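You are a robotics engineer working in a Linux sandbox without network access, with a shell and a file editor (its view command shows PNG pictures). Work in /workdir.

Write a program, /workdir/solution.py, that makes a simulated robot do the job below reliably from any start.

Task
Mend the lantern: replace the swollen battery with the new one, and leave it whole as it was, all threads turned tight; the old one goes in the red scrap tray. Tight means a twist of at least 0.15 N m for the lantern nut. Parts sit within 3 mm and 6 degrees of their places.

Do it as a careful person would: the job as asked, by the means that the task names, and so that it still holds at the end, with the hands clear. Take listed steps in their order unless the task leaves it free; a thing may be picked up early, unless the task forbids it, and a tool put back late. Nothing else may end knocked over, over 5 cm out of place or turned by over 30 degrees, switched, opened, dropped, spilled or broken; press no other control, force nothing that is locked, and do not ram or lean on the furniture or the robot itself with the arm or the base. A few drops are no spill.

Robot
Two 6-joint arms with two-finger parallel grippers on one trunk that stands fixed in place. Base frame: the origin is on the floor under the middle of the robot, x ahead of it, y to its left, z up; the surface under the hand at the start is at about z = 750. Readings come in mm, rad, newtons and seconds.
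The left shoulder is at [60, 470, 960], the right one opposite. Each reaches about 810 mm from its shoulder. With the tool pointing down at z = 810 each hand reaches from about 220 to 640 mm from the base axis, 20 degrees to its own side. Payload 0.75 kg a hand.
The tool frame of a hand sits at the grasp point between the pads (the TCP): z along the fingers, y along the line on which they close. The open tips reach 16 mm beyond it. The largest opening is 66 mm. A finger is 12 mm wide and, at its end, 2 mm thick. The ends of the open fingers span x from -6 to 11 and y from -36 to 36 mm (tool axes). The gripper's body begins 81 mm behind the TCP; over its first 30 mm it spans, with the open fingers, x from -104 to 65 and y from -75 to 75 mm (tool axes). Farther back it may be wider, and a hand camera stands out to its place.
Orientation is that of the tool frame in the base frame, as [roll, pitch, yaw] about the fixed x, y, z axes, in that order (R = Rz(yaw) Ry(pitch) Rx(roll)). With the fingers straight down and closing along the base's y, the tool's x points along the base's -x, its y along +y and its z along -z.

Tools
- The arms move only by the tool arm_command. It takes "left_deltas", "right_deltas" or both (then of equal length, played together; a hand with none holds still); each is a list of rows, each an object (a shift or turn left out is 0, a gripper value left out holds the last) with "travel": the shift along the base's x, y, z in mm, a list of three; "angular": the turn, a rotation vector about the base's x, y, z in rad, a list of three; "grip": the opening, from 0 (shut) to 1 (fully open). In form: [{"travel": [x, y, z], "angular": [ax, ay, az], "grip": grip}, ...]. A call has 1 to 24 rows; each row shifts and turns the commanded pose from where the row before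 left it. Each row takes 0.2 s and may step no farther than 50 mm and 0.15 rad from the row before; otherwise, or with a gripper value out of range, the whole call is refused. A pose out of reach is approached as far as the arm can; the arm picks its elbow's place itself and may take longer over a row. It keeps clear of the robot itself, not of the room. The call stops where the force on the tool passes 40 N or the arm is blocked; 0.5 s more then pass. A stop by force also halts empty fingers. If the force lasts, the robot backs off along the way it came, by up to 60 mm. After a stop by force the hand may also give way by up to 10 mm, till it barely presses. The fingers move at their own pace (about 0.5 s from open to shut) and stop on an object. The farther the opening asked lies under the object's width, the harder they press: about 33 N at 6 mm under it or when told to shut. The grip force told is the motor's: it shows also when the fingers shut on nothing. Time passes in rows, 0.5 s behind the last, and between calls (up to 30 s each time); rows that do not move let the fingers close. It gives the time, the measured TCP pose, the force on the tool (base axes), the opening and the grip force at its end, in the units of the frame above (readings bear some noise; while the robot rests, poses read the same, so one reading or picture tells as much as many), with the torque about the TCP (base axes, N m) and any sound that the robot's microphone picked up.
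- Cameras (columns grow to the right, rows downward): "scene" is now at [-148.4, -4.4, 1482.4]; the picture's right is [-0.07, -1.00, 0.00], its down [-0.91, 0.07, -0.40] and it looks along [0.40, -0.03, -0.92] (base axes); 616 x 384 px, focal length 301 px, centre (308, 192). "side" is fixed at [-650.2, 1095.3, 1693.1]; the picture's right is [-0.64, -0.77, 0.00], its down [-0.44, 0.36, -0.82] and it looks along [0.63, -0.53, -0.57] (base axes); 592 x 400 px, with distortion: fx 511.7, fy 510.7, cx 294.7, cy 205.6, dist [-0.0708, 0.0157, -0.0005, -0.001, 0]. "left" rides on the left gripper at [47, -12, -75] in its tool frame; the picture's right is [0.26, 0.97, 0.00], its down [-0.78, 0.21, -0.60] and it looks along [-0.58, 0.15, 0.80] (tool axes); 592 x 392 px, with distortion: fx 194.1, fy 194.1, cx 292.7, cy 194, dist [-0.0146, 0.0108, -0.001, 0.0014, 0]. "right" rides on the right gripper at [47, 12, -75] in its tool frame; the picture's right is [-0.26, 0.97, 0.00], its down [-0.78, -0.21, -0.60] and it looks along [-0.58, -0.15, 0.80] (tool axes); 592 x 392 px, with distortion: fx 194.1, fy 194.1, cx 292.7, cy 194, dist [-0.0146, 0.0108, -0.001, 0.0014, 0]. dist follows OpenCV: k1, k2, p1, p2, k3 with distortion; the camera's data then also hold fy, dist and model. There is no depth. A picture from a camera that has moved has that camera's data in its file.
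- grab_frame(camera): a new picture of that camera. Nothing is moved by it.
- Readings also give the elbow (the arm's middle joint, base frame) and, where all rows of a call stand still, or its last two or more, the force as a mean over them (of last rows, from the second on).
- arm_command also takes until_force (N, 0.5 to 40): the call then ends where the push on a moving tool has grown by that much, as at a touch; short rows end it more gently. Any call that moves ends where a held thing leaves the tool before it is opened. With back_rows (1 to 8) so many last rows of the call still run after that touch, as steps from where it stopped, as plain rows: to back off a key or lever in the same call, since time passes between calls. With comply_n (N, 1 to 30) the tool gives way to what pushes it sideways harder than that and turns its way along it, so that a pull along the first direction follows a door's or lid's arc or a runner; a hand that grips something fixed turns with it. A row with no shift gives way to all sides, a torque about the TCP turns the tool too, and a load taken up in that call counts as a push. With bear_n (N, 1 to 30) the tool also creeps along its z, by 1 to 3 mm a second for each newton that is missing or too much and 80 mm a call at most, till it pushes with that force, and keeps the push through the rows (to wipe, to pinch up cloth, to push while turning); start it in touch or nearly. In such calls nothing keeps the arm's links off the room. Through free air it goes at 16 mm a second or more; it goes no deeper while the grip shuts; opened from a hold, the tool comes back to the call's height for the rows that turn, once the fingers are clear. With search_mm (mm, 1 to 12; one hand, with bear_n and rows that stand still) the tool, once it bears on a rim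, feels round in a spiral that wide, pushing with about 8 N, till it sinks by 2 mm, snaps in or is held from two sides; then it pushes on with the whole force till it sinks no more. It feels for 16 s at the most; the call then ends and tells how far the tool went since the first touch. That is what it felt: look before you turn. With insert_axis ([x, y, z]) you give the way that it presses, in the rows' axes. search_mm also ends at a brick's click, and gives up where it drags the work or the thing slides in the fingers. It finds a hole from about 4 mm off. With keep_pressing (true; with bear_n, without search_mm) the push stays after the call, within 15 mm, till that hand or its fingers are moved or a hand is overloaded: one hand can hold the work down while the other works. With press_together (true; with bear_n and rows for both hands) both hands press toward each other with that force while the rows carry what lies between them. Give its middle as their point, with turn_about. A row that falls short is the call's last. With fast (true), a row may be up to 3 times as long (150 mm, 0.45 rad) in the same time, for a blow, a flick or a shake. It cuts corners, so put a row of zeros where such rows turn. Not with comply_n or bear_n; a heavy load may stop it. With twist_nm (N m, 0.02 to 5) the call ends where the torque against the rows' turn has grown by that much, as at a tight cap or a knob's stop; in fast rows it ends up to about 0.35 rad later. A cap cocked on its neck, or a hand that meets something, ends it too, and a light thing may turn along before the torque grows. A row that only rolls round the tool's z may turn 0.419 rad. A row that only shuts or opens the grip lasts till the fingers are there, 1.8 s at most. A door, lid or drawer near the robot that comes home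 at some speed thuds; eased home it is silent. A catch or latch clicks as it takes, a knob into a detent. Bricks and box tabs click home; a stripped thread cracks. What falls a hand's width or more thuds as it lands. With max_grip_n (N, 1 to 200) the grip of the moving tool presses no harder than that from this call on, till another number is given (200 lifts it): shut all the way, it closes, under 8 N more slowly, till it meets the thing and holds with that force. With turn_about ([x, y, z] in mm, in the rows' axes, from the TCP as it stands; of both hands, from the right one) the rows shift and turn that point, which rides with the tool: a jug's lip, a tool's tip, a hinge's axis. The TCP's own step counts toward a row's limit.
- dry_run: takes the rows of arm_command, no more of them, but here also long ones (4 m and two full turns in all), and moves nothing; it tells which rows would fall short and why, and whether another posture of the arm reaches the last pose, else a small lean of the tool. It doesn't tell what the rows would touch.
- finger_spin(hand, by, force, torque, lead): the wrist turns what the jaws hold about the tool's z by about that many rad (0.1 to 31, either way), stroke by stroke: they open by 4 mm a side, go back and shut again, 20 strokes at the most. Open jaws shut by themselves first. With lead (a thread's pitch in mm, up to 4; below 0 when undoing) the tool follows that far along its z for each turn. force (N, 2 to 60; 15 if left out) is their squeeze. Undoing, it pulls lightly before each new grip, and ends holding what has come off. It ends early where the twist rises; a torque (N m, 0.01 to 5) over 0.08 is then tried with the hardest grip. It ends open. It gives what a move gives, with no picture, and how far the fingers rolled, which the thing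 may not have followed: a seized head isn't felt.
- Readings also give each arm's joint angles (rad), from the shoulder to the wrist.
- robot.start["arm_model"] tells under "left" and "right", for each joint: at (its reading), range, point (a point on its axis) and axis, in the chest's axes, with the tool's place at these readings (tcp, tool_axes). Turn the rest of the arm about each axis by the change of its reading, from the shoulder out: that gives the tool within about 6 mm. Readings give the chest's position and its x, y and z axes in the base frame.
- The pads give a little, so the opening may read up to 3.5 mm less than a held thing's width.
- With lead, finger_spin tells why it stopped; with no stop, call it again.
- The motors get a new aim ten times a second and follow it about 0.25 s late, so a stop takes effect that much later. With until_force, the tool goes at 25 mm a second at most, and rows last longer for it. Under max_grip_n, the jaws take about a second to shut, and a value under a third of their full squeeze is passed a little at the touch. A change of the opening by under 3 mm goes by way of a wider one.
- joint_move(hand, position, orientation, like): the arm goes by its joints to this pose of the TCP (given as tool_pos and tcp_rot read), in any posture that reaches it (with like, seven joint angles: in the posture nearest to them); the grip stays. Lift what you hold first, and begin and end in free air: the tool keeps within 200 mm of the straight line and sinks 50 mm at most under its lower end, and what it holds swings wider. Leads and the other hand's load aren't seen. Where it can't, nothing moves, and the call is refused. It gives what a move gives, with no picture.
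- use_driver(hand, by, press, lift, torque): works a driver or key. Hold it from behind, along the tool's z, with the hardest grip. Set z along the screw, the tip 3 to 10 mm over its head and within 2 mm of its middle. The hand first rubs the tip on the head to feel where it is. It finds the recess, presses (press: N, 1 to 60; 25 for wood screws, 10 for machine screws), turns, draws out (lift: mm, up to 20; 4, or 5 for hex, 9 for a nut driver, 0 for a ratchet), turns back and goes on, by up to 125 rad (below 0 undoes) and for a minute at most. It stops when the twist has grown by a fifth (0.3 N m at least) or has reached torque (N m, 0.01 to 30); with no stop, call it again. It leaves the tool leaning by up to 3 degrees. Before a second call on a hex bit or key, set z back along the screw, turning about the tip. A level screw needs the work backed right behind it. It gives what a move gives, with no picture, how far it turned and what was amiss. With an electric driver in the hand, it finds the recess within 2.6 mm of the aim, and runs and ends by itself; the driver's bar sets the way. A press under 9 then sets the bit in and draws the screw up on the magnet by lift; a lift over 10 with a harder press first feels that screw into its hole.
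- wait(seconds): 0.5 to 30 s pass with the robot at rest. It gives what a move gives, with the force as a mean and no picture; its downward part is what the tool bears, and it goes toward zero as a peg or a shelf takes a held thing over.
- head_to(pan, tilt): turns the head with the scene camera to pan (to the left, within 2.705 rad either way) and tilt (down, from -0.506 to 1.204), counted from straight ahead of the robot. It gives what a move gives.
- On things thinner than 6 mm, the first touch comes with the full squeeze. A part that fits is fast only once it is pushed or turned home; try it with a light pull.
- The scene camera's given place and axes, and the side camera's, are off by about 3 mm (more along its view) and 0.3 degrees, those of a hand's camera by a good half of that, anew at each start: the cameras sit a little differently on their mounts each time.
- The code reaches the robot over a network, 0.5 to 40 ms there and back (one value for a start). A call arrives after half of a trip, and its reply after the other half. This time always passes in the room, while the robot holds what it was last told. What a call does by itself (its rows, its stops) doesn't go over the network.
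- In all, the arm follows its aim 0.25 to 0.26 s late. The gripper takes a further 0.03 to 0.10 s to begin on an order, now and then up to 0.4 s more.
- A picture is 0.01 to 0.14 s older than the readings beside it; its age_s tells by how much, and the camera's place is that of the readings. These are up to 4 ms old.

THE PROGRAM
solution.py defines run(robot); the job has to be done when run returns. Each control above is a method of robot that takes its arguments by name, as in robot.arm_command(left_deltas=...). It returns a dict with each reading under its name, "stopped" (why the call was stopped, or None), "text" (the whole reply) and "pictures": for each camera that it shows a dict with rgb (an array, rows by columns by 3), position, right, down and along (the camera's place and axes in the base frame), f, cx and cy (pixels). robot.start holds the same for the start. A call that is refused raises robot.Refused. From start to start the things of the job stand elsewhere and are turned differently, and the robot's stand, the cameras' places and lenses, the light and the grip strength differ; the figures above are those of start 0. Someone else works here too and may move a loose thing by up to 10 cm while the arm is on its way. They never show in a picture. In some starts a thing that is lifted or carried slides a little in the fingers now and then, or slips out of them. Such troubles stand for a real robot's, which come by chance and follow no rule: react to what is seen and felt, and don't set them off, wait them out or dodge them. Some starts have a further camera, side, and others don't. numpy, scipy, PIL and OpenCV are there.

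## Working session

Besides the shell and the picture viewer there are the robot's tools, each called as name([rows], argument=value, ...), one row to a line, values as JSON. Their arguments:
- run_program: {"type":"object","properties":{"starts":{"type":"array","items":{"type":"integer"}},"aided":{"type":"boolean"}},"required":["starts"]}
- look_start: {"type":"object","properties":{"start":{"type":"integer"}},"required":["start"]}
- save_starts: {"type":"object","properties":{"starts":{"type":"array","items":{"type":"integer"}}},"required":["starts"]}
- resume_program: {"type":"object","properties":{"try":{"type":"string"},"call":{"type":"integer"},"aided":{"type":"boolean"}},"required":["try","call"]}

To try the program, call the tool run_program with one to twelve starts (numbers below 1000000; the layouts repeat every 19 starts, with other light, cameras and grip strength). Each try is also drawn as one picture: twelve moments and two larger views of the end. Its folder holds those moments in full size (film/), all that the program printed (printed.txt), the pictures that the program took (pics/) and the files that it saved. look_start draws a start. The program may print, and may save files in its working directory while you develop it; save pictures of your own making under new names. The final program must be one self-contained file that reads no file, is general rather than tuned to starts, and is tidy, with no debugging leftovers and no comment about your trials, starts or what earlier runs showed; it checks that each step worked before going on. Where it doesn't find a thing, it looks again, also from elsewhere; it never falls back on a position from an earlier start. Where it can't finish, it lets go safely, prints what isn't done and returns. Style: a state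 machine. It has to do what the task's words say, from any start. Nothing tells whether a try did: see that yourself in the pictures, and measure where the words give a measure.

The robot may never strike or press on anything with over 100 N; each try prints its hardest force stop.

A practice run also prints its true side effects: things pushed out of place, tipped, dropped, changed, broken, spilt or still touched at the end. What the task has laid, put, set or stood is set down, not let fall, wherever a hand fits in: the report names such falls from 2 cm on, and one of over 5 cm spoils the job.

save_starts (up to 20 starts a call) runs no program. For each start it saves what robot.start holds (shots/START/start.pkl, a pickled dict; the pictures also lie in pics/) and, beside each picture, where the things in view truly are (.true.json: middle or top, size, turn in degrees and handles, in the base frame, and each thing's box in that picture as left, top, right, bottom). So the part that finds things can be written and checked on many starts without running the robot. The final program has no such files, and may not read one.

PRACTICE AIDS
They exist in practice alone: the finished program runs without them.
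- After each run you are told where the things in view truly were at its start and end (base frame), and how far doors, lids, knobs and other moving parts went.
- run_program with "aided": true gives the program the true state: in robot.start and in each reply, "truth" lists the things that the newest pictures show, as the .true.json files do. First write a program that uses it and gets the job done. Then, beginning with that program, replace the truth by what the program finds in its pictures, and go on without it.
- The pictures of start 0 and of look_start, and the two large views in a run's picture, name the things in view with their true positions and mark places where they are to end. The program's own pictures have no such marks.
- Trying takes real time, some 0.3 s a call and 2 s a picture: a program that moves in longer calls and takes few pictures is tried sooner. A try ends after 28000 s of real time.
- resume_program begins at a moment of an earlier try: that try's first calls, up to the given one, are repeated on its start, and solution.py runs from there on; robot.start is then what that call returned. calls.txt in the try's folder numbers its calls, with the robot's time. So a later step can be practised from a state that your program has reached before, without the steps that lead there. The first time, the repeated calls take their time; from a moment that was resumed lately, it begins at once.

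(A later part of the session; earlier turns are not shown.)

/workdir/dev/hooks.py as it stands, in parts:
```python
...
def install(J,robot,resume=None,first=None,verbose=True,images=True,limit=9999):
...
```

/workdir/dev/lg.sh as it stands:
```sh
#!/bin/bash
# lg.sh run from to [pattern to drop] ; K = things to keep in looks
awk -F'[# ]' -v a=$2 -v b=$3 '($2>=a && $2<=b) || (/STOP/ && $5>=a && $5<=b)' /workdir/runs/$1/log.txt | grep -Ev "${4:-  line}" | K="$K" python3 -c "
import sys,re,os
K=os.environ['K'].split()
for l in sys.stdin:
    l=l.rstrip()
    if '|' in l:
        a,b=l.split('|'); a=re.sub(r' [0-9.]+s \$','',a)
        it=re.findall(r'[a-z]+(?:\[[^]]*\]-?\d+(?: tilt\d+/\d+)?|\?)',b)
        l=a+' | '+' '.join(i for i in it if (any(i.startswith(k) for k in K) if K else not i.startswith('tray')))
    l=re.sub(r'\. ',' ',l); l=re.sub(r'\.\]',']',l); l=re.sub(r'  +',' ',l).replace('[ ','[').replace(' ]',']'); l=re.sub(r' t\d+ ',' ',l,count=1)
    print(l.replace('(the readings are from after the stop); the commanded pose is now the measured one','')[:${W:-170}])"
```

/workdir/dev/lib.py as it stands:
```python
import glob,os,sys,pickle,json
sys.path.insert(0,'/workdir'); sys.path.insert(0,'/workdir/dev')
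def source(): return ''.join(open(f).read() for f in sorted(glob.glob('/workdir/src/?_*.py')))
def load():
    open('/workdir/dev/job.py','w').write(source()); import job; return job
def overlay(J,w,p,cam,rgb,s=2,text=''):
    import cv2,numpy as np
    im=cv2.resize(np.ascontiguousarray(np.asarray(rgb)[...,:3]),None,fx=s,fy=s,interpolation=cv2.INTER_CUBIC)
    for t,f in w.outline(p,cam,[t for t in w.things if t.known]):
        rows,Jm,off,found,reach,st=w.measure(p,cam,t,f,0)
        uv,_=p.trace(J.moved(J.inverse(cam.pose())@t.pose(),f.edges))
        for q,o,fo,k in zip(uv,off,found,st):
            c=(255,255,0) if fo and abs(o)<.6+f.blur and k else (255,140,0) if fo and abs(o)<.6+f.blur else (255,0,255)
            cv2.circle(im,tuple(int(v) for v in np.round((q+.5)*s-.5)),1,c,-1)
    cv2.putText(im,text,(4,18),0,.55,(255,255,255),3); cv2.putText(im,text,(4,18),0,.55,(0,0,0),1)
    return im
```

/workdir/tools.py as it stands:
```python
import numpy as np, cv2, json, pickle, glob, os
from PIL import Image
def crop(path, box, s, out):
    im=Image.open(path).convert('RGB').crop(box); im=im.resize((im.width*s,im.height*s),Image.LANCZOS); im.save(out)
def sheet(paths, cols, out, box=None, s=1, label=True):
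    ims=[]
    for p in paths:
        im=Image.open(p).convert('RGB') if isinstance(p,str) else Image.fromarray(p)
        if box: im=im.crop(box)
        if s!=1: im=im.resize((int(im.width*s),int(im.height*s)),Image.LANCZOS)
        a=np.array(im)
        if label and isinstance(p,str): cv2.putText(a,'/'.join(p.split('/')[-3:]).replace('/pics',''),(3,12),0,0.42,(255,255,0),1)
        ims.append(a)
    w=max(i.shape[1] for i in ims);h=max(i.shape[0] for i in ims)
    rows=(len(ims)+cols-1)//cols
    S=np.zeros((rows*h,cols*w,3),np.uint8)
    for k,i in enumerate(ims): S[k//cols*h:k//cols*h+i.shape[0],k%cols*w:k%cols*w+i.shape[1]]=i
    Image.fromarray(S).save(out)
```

```bash
cd /workdir; sed -E 's/\. / /g; s/  +/ /g; s/\[ /[/g; s/\.\]/]/g' runs/012_start12/raw.txt | sed -n '9,60p' | cut -c1-170
```

```text
#25 l n5 d[0.9 0.8 -5.5] a[-2 2 2] -> [489.9, 114.7, 919.5] j[682 827 742 23 1588 -2606] g37.9 F[2.4, -2.9, 1.3] T0.04 
#26 l n2 d[-0 -1.1 7.6] a[-13 -20 3] -> [490.8, 114.8, 917.9] j[682 827 749 21 1580 -2599] g37.9 F[13.8, -10.9, 1.7] T-0.06 
#28 l n2 d[-0.4 -1.2 0.3] a[-6 4 -9] -> [490.4, 113.4, 917.5] j[682 827 752 26 1574 -2606] g37.9 F[15.9, -13.8, 2.7] T0.01 
#29 l n1 d[0 0 0] a[0 0 0] -> [490.8, 113.9, 917.9] j[682 826 752 24 1574 -2608] g26.2 F[7.6, -5.0, -0.2] T0.04 
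#30 l n18 d[-2.9 2.7 -39 ] a[288 30 5295] -> [489.5, 112.5, 915.5] j[686 836 742 24 1583 2688] g26.0 F[9.7, -8.0, 19.9] T-0.06 
#31 l n1 d[2.1 -4.2 26.7] a[-31 -38 -9] -> [489.4, 112.5, 915.7] j[686 834 742 24 1583 2688] g26.0 F[-5.8, 4.2, -0.3] T0.01 
#32 l n1 d[0 0 0] a[0 0 0] -> [489.7, 112.6, 915.9] j[686 834 742 23 1583 2688] g38.1 F[-7.7, 7.4, -3.2] T-0.03 
#33 l n13 d[0 0 0] a[-34 -132 -5284] -> [490.0, 112.4, 918.1] j[686 834 735 21 1588 -2585] g38.1 F[-8.1, 6.1, -2.9] T0.0 
#35 l n2 d[1.5 1.8 12.8] a[-20 -22 -2] -> [489.5, 112.4, 916.3] j[686 829 749 23 1574 -2606] g38.1 F[17.2, -14.9, 1.2] T0.03 
#36 l n2 d[0.6 0.7 0.1] a[2 -2 10] -> [489.8, 112.7, 916.6] j[686 829 750 21 1574 -2602] g38.1 F[5.0, -3.3, -3.1] T-0.04 
#37 l n2 d[0.2 0.2 0.2] a[-0 -1 -4] -> [489.8, 112.7, 916.9] j[686 829 749 21 1576 -2602] g38.1 F[2.5, -2.5, -2.4] T0.01 
#38 l n2 d[1.4 -1.4 3.2] a[-9 -7 0] -> [491.2, 113.1, 918.5] j[684 829 745 21 1574 -2602] g38.1 F[-1.5, 1.0, -5.3] T-0.02 
#39 l n1 d[0 0 0] a[0 0 0] -> [491.7, 113.6, 919.0] j[682 827 745 21 1574 -2601] g26.0 F[8.2, -6.3, -0.3] T-0.05 
#40 l n18 d[-4.5 3 -42.1] a[271 31 5296] -> [489.9, 111.2, 916.5] j[688 834 740 23 1578 2698] g26.0 F[-5.0, 1.5, 12.7] T-0.07 
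#41 l n1 d[1.6 -5.2 27.1] a[-37 -42 -7] -> [489.8, 111.2, 916.6] j[688 834 742 23 1578 2698] g26.0 F[6.4, -5.4, 4.0] T0.0 
#42 l n1 d[0 0 0] a[0 0 0] -> [490.0, 111.5, 916.6] j[688 834 742 21 1578 2698] g38.1 F[5.9, -4.4, 0.8] T-0.02 
#43 l n13 d[0 0 0] a[10 -161 -5294] -> [490.3, 111.0, 919.4] j[688 833 733 21 1583 -2583] g38.1 F[-10.5, 8.1, -4.2] T0.03 
#45 l n2 d[2.3 2.2 13.2] a[-17 -15 -2] -> [491.9, 112.6, 919.9] j[682 833 731 23 1585 -2604] g38.1 F[2.8, -2.7, -2.0] T0.04 
#46 l n1 d[0 0 0] a[0 0 0] -> [491.7, 113.0, 920.2] j[682 833 731 26 1587 -2604] g26.2 F[3.7, -5.5, -0.8] T0.04 
#47 l n18 d[-4 2.3 -39.2] a[298 46 5297] -> [489.7, 110.7, 918.7] j[686 841 721 30 1595 2693] g26.0 F[-1.7, 0.9, 12.3] T-0.08 
#48 l n1 d[1.3 -5 28.1] a[-36 -40 -9] -> [489.6, 110.8, 918.9] j[686 841 721 30 1595 2693] g26.0 F[4.5, -3.3, 1.2] T-0.02 
#49 l n1 d[0 0 0] a[0 0 0] -> [489.9, 111.1, 918.9] j[686 841 721 26 1595 2693] g38.1 F[4.3, -4.1, 1.4] T-0.01 
#50 l n13 d[0 0 0] a[-38 -170 -5290] -> [489.5, 110.9, 919.8] j[686 841 719 30 1600 -2594] g38.1 F[-3.8, 2.6, -2.3] T0.01 
#52 l n2 d[1.9 1.5 11.5] a[-10 -28 -4] -> [491.2, 112.3, 918.9] j[686 840 723 17 1593 -2604] g38.1 F[14.8, -11.9, 1.4] T0.02 
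#53 l n1 d[0 0 0] a[0 0 0] -> [491.0, 112.8, 918.4] j[686 829 745 17 1574 -2604] g26.2 F[17.7, -13.4, 0.6] T0.04 
#54 l n18 d[-4 3.3 -41.6] a[256 18 5298] -> [489.8, 110.3, 917.7] j[689 833 738 21 1578 2691] g26.0 F[-0.3, -0.8, 13.6] T-0.06 
#55 l n1 d[2.2 -5.3 29.1] a[-40 -44 -9] -> [489.8, 110.4, 918.2] j[689 834 735 21 1583 2691] g26.0 F[-14.2, 11.0, -0.7] T-0.02 
#56 l n1 d[0 0 0] a[0 0 0] -> [490.9, 110.3, 920.1] j[689 834 730 17 1585 2691] g38.1 F[-10.7, 9.8, -3.6] T-0.06 
#57 l n13 d[0 0 0] a[24 -168 -5285] -> [490.2, 109.6, 920.8] j[689 834 726 21 1585 -2587] g38.1 F[2.3, -1.9, 1.2] T0.02 
#59 l n2 d[2.8 2.9 13.3] a[-16 -13 -1] -> [491.6, 111.5, 920.9] j[684 834 728 23 1587 -2606] g38.1 F[2.0, -1.8, -3.3] T0.04 
#60 l n1 d[0 0 0] a[0 0 0] -> [491.8, 111.8, 921.3] j[684 833 726 26 1587 -2606] g26.2 F[1.3, -1.4, -0.8] T0.07 
#61 l n18 d[-4.1 1.4 -39.4] a[277 58 5292] -> [489.8, 109.4, 919.3] j[688 841 719 31 1593 2684] g26.0 F[-1.7, 0.0, 14.0] T-0.06 
#62 l n1 d[1.3 -5.1 27.6] a[-38 -39 -13] -> [489.5, 109.4, 919.4] j[688 834 730 31 1583 2686] g26.0 F[11.5, -9.0, 4.3] T-0.01 
#63 l n1 d[0 0 0] a[0 0 0] -> [489.4, 109.8, 918.9] j[688 834 733 30 1583 2686] g38.1 F[9.1, -7.7, 2.4] T-0.01 
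#64 l n13 d[0 0 0] a[-21 -196 -5282] -> [489.2, 109.4, 920.8] j[688 834 726 30 1590 -2587] g38.1 F[-10.5, 8.4, -3.1] T0.0 
#66 l n2 d[1.6 0.9 12.6] a[-6 -25 -2] -> [490.9, 110.1, 922.1] j[688 834 723 23 1588 -2599] g38.1 F[17.1, -12.9, 2.4] T-0.01 
#67 l n1 d[0 0 0] a[0 0 0] -> [490.9, 110.7, 921.8] j[688 831 730 21 1585 -2599] g26.2 F[6.6, -5.1, -0.2] T0.01 
#68 l n18 d[-3.8 3.1 -39.4] a[245 38 5303] -> [489.5, 108.9, 920.5] j[691 838 721 23 1592 2693] g26.0 F[-9.8, 8.2, 10.6] T-0.04 
#69 l n1 d[1.8 -4.4 27.7] a[-36 -39 -12] -> [489.4, 108.9, 920.6] j[691 838 721 23 1592 2695] g26.0 F[-3.9, 3.7, -0.4] T-0.02 
#70 l n6 d[-0.4 0.3 3.4] a[14 16 1] -> [489.3, 109.7, 926.2] j[691 860 660 21 1648 2695] g26.0 F[-17.1, 13.1, -7.5] T-0.04 
#72 l n4 d[-1.3 0.1 9.2] a[-25 -30 1] -> [488.1, 110.6, 921.1] j[691 838 719 21 1604 2695] g26.0 F[15.7, -13.0, 0.8] T-0.04 
```

```bash
cd /workdir; ls runs/011_start12/film | tr '\n' ' '; n=$(grep -m1 'SETBACK' runs/011_start14/log.txt | sed 's/#\([0-9]*\).*/\1/'); K="base nut" dev/lg.sh 011_start14 $((n-16)) $((n+20)) XXX; python - <<'E'
from tools import sheet
from PIL import Image; import numpy as np,glob
f=sorted(glob.glob('runs/011_start12/film/*'))
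ims=[np.array(Image.open(x))[...,:3] for x in f[6:12]]; print(ims[0].shape)
sheet(ims,3,'v/a.png',s=2.4,box=(200,80,400,240))
E
```

```text
00_0s.png 01_6s.png 02_13s.png 03_24s.png 04_34s.png 05_42s.png 06_54s.png 07_60s.png 08_71s.png 09_77s.png 10_86s.png 11_86s.png #112 look l [466.7 55.8 923] y163.3 t0.3 g38.0 | base[10.2 -2.2 0.5]-3 nut[8.6 -1.3 0.2]0
#113 line l [464.6 61.7 921.7] err [0.2 0 -2.3] [4 4 -0] F [15.7, -17.1, 2.4]
#114 line l [464.6 61.7 921.7] err [0.2 0.2 -2] [4 4 -0] F [5.1, -6.2, -3.1]
#115 look l [468.3 62.1 920.3] y162.2 t0.3 g38.0 | base[10.4 -2.4 0.5]-0 nut[8.8 -1.6 0.2]0
#116 line l [464.8 61.4 921.7] err [0.2 0.8 0.9] [3 3 -2] F [3.6, -2.7, -1.7]
#117 grip 0 -> 26.1
#118 turn [5.3, 10.0] thread 0.40 nutz 148.1 yaw 79.7 gap 26.1 tq -0.04
#120 line l [461.6 58.1 936.5] err [-4.7 4.3 -8.3] [14 16 -1] F [2.6, -2.7, -8.7]
#121 look l [460.1 61.1 927.8] y104.8 t1.2 g26.1 | nut[7.9 -3.5 -0.8]0 tilt1/3 base[10.5 -3.2 -0.7]-0 tilt1/2
#122 line l [461.6 58.1 924.4] err [1.1 1.2 -1.3] [3 6 1] F [-14.5, 17.4, 1.0]
#123 line l [461.6 58.1 920.5] err [1.4 1.3 2.6] [0 -2 2] F [10.3, -10.1, 0.6]
#123 lower 5.7..-2.0 -> 0.6
#123 pull: in hand False
#125 grip 38 -> 38.0
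#127 look l [467.9 60.2 927.2] y163.1 t0.5 g38.3 | 
#127 SETBACK unscrew_nut Setback('the lantern nut is not where it was')
#127 RECOVER
#129 grip 38.3 -> 38.0
#130 line l [468.3 59.8 956] err [-5.6 6 5.5] [-4 -6 1] F [-0.7, 1.0, -4.3]
#131 line l [462.7 65.8 1100] err [-52.4 51.8 5.9] [-11 -11 -6] F [1.3, -1.3, -5.1]
#133 line l [300 430 1100] err [-5.1 1.2 4.2] [-2 -15 -3] F [7.4, -1.5, 5.4]
#136 look head | base[2.9 -4 0.5]13 nut[1.6 -3.1 0.2]0
#136 STATE unscrew_nut
#138 line l [410 123 1098.9] err [0.9 0.9 1.4] [3 2 4] F [-13.0, 13.4, -10.2]
#139 look l [411.5 125 1100.1] y163.5 t0.3 g38.0 | base[5.5 -3.7 0.5]-1 nut[4.5 -2.7 0.2]0
#140 line l [470.5 66.4 962.7] err [-8.7 9.2 -3.1] [4 7 -2] F [1.6, -2.4, 3.8]
#141 look l [463.2 74.8 959.1] y149.6 t0.3 g38.0 | base[5.5 -4 0.5]-1 nut[4.7 -3 -0]0
#142 line l [470.7 66 962.5] err [-10.5 8.8 -4.4] [5 4 -1] F [8.3, -9.4, 0.2]
#143 line l [470.7 66 962.5] err [-9.3 8.2 7.8] [-11 -7 -2] F [11.0, -11.9, 2.7]
#144 line l [470.7 66 962.5] err [-9 8.2 -3.4] [-1 1 8] F [2.1, -2.1, 3.7]
#145 line l [470.7 66 962.5] err [-11.1 10.4 -5.1] [15 14 -0] F [9.6, -9.9, -0.8]
#146 line l [470.7 66 962.5] err [-10.3 9.7 -2.3] [3 -0 -1] F [14.8, -16.2, 4.0]
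#147 line l [470.7 66 962.5] err [-8.5 8.7 0.8] [0 -1 -0] F [-15.0, 15.3, -5.9]
(400, 640, 3)
```

View /workdir/v/a.png

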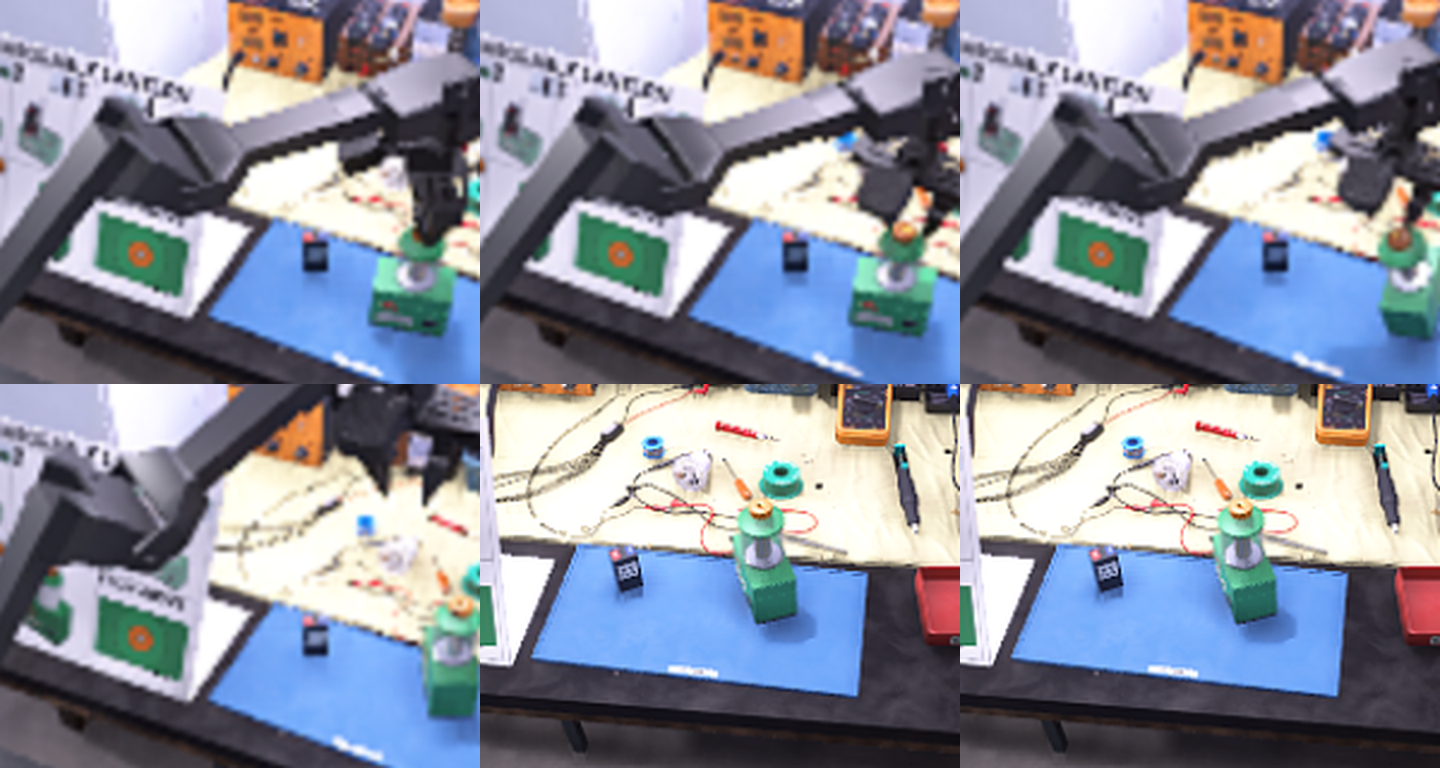

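```bash
cd /workdir; cat > solution.py <<'E'
def run(robot):
    s=robot.start
    print({k:s[k] for k in s if k.startswith('left')})
    t=robot.grab_frame(camera='left')['truth']
    print([(x['name'],x['centre'],x['yaw'],x['tilt']) for x in t if 'lantern' in x['name'] and 'centre' in x])
E
cd dev; python - <<'E'
from lib import *; J=load()
import hooks,pickle
class R: start=None; Refused=Exception
import os; os.chdir('/tmp')
job,_,_=hooks.install(J,R,resume='/workdir/runs/011_start12/ck_0057_unscrew_nut.pkl'); print(job.left.learned*1000)
E
```

```text
[[ 0.2 -3.1 -4.5 -0.8 -1.7 -0.8]
 [-0.3  7.4 -1.3  2.   3.8  1.8]]
```

resume_program(try="011_start12", call=44, aided=true)

```text
start 12: the program ran to its end; ended at 66 s after 1 calls; force stops 0; side effects: ln nut is still touched; picture: runs/013_start12/film.png
truly, at the start (base frame, mm): lantern base middle [487.0, 114.0, 830.0], turned -81.0 degrees; new battery middle [524.0, 262.0, 788.0], turned -149.0 degrees; lantern deck middle [488.0, 114.0, 845.0], turned -81.0 degrees; lantern globe middle [488.0, 114.0, 864.0], turned -81.0 degrees; lantern nut middle [488.0, 114.0, 906.0], turned -81.0 degrees; red scrap tray inside top [522.0, -200.0, 754.0], turned -84.0 degrees; blue repair board middle [480.0, 147.0, 754.0], turned -92.0 degrees; red scrap tray middle [522.0, -200.0, 765.0], turned -84.0 degrees
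truly, at the end (base frame, mm): lantern base middle [489.0, 113.0, 830.0], turned -80.0 degrees; new battery middle [524.0, 262.0, 788.0], turned -149.0 degrees; lantern deck middle [490.0, 113.0, 845.0], turned -80.0 degrees; lantern globe middle [490.0, 112.0, 864.0], turned -80.0 degrees; lantern nut middle [490.0, 113.0, 908.0], turned 99.0 degrees; red scrap tray inside top [522.0, -200.0, 754.0], turned -84.0 degrees; blue repair board middle [480.0, 147.0, 754.0], turned -92.0 degrees; driver chip middle [633.0, 130.0, 751.0], turned -50.0 degrees; red probe lead middle [655.0, 112.0, 753.0]; tweezers middle [629.0, 22.0, 755.0], turned 76.0 degrees; red test probe middle [694.0, 96.0, 755.0], turned 97.0 degrees; black probe lead middle [696.0, 219.0, 754.0]; red probe plug middle [695.0, 224.0, 754.0], turned -98.0 degrees; red tester clip middle [684.0, 252.0, 755.0], turned -98.0 degrees; amber screwdriver middle [764.0, 143.0, 757.0], turned -151.0 degrees; faulty led board middle [737.0, 212.0, 778.0], turned -104.0 degrees
truly, parts that move: tweezer leaf turns from 0 (shut) to 4 (open) degrees: -0 at the start, -0 to -0 on the way, -0 at the end
{'left_tool_pos': [490.7, 111.9, 915.1], 'left_tcp_rot': [3.112, -0.002, -1.136], 'left_force': [7.1, -4.9, 17.0], 'left_mean force': [2.17, -2.28, 14.77], 'left_wrist_torque': [0.27, 0.19, -0.09], 'left_finger_gap': 26.0, 'left_gripper_force': 30.4, 'left_joint angles': [0.684, 0.834, 0.0, 0.745, 0.028, 1.573, 2.69], 'left_elbow': [262.8, 304.1, 1117.0], "left joints allow a turn about the tool's z of": [5.76, -0.349]}
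[('lantern base', [489.0, 113.0, 830.0], -80.0, 0), ('lantern deck', [490.0, 113.0, 845.0], -80.0, 0), ('lantern globe', [490.0, 112.0, 864.0], -80.0, 0), ('lantern nut', [490.0, 113.0, 908.0], 99.0, 0)]
```

resume_program(try="011_start12", call=46, aided=true)

```text
start 12: the program ran to its end; ended at 68 s after 1 calls; force stops 0; side effects: none; picture: runs/014_start12/film.png
truly, at the start (base frame, mm): lantern base middle [487.0, 114.0, 830.0], turned -81.0 degrees; new battery middle [524.0, 262.0, 788.0], turned -149.0 degrees; lantern deck middle [488.0, 114.0, 845.0], turned -81.0 degrees; lantern globe middle [488.0, 114.0, 864.0], turned -81.0 degrees; lantern nut middle [488.0, 114.0, 906.0], turned -81.0 degrees; red scrap tray inside top [522.0, -200.0, 754.0], turned -84.0 degrees; blue repair board middle [480.0, 147.0, 754.0], turned -92.0 degrees; red scrap tray middle [522.0, -200.0, 765.0], turned -84.0 degrees
truly, at the end (base frame, mm): lantern base middle [488.0, 113.0, 830.0], turned -80.0 degrees; new battery middle [524.0, 262.0, 788.0], turned -149.0 degrees; lantern deck middle [489.0, 112.0, 845.0], turned -80.0 degrees; lantern globe middle [489.0, 112.0, 864.0], turned -80.0 degrees; lantern nut middle [489.0, 113.0, 908.0], turned 99.0 degrees; red scrap tray inside top [522.0, -200.0, 754.0], turned -84.0 degrees; blue repair board middle [480.0, 147.0, 754.0], turned -92.0 degrees; driver chip middle [633.0, 130.0, 751.0], turned -50.0 degrees; red probe lead middle [655.0, 112.0, 753.0]; tweezers middle [629.0, 22.0, 755.0], turned 76.0 degrees; tweezer leaf middle [631.0, 9.0, 754.0], turned to -0.0 degrees (shut 0.0, open 4.0); red test probe middle [694.0, 96.0, 755.0], turned 97.0 degrees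; black probe lead middle [696.0, 219.0, 754.0]; red probe plug middle [695.0, 224.0, 754.0], turned -98.0 degrees; red tester clip middle [684.0, 252.0, 755.0], turned -98.0 degrees; amber screwdriver middle [764.0, 143.0, 757.0], turned -151.0 degrees
truly, parts that move: tweezer leaf turns from 0 (shut) to 4 (open) degrees: -0 at the start, -0 to -0 on the way, -0 at the end
{'left_tool_pos': [490.6, 111.8, 917.3], 'left_tcp_rot': [3.11, 0.0, -1.136], 'left_force': [-1.8, 3.5, -1.4], 'left_mean force': [-5.6, 5.19, -1.99], 'left_wrist_torque': [0.01, 0.06, -0.04], 'left_finger_gap': 38.1, 'left_gripper_force': 0.1, 'left_joint angles': [0.684, 0.836, 0.0, 0.735, 0.028, 1.583, 2.69], 'left_elbow': [263.8, 304.1, 1117.0], "left joints allow a turn about the tool's z of": [5.76, -0.349]}
[('lantern base', [488.0, 113.0, 830.0], -80.0, 0), ('lantern deck', [489.0, 112.0, 845.0], -80.0, 0), ('lantern globe', [489.0, 112.0, 864.0], -80.0, 0), ('lantern nut', [489.0, 113.0, 908.0], 99.0, 0)]
```

```bash
cd /workdir; K="board base deck" dev/lg.sh 011_start3 8 26 'line|grip'; n=$(grep -m1 'STATE remove_deck' runs/011_start14/log.txt | sed 's/#\([0-9]*\).*/\1/'); K="board base deck" dev/lg.sh 011_start14 $n $((n+28)) XXX
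```

```text
#8 look head | board? base[10.8 0.6 0.5]1 deck[9.7 0.5 -0]1
#10 look head | board? base[8.2 1.4 0.5]1 deck[7.1 1.3 -0]0
#10 leaflet 275.0
#13 look l [410.5 110.4 1023.3] y2.4 t0.7 g66.0 | board[-3.6 3.7 0.5]-5 base[10.1 -0.3 0.5]-5 deck[9.1 -0.5 -0]-5
#13 STATE unscrew_nut
#16 look l [501.7 157.5 1022.1] y176.1 t0.7 g38.0 | board[-2 2.3 0.5]-3 base[6.5 -0.1 0.5]-3 deck[5.7 -0.2 0]-3
#18 look l [504.4 162.9 956.7] y176.2 t0.2 g38.0 | board[-1.4 1.3 0.5]-3 base[5.9 -0.2 0.5]-3 deck[5 -0.3 0]-2
#24 lower 22.0..0.0 -> -1.8
#25 look l [504.7 164.8 914.5] y175.9 t0.3 g38.0 | board[-1.2 1.2 0.5]-3 base[5.9 -0.3 0.5]-3 deck[5.1 -0.3 0]-3
#228 look l [412.3 133.1 857] y-26.0 t23.5 g66.0 | board[4.1 -2.8 0.5]0 base[4.8 -2.5 0.5]-0 deck[3.6 -2.6 0.2]-0
#228 STATE remove_deck
#228 plan lantern deck ('left', 'lean -0.40', '[493.6 191.1 756] y87.3 t0.0') 0.1s
#229 line l [412.3 133.1 946] err [-0.4 -1.1 -0.6] [-2 4 -3] F [0.0, -0.1, -6.6]
#230 line l [470.6 66.4 946] err [0.4 1.2 -0.2] [-3 -1 2] F [-7.2, 10.6, -1.8]
#231 look l [472 68.6 945.8] y-25.3 t23.0 g38.0 | board[4 -2.7 0.5]0 base[4.7 -2.4 0.5]-0 deck[3.5 -2.5 0.2]-0
#232 line l [470.5 66.4 918.2] err [-0.8 -1.7 -2.3] [5 6 -1] F [2.1, -0.4, 3.2]
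#233 look l [470.4 65.3 915.8] y-25.6 t22.5 g38.0 | board[4.1 -2.7 0.5]0 base[4.6 -2.4 0.5]-0 deck[3.5 -2.5 0.2]-0
#234 line l [470.5 66.4 918.2] err [-1.2 -1.5 -4.2] [3 6 -0] F [7.1, -9.1, -1.9]
#235 line l [470.5 66.4 918.2] err [-0.8 -1.1 -3] [1 3 0] F [9.4, -12.4, -0.7]
#236 line l [470.5 66.4 918.2] err [-0.3 0.6 -1.3] [4 4 -0] F [1.2, -2.9, -5.1]
#237 line l [470.5 66.4 900.2] err [1.2 -0 -0] [3 1 4] F [1.0, -1.4, 4.2]
#238 line l [470.5 66.4 894.7] err [0.1 0.1 0.8] [0 0 1] F [5.2, -5.8, 1.1]
#239 line l [470.5 66.4 889.2] err [-0.2 0.9 -0.3] [-2 -1 3] F [1.6, -1.4, 4.4]
#240 line l [470.5 66.4 883.7] err [0.3 -0.2 1.5] [-3 1 -0] F [-3.9, 4.7, 1.8]
#241 line l [470.5 66.4 878.2] err [-0.2 0.6 -0.3] [-3 -1 4] F [2.0, -1.5, 3.8]
#241 lower 22.0..0.0 -> -0.3
#242 look l [470.4 67.8 876.9] y-25.2 t23.1 g38.0 | board[4.1 -2.6 0.5]0 base[4.7 -2.5 0.5]-0 deck[3.6 -2.6 0.2]-0
#243 line l [470.5 66.4 878.2] err [0.7 -0.4 1.9] [1 1 1] F [-3.4, 4.0, 1.4]
#244 grip 0 -> 21.1
#245 line l [471.3 65.5 986.4] err [-0.1 0.4 -0.8] [2 2 -1] F [0.8, 0.0, -6.2]
#246 look l [472.2 66.8 984.5] y-25.3 t23.0 g20.8 | board[4.1 -2.6 0.5]0 base[4.5 -2.9 0.5]-0
#246 SETBACK remove_deck Setback('the lantern deck is not well in hand')
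#246 RECOVER
#247 STATE remove_deck
#247 plan lantern deck ('left', 'lean -0.40', '[493.6 191.3 756] y87.3 t0.0') 0.0s
#248 line l [471.7 65.8 997.8] err [0.7 -1.2 0.6] [-3 -0 2] F [-0.1, 0.6, -7.0]
 #249 arm_command STOP/SOUND stopped in row 6 (left hand): the held thing left the tool; the commanded pose is now the measured one None
#249 SETBACK remove_deck Setback('the left arm was stopped: stopped in row 6 (left hand): the held thing left the tool; the commanded pose is now the measured one')
#249 RECOVER
#251 grip 38 -> 38.0
#252 line l [484 136.2 1005] err [-0.2 -2.5 2.4] [-4 -3 -9] F [-3.0, 2.7, -5.5]
#253 line l [483.8 133.7 1100] err [0.6 -3.8 11.6] [-18 -15 -14] F [-10.3, 10.5, -7.6]
#254 line l [300 430 1100] err [-4.5 -4.4 12.6] [-14 -32 -3] F [6.6, -0.8, 2.4]
```

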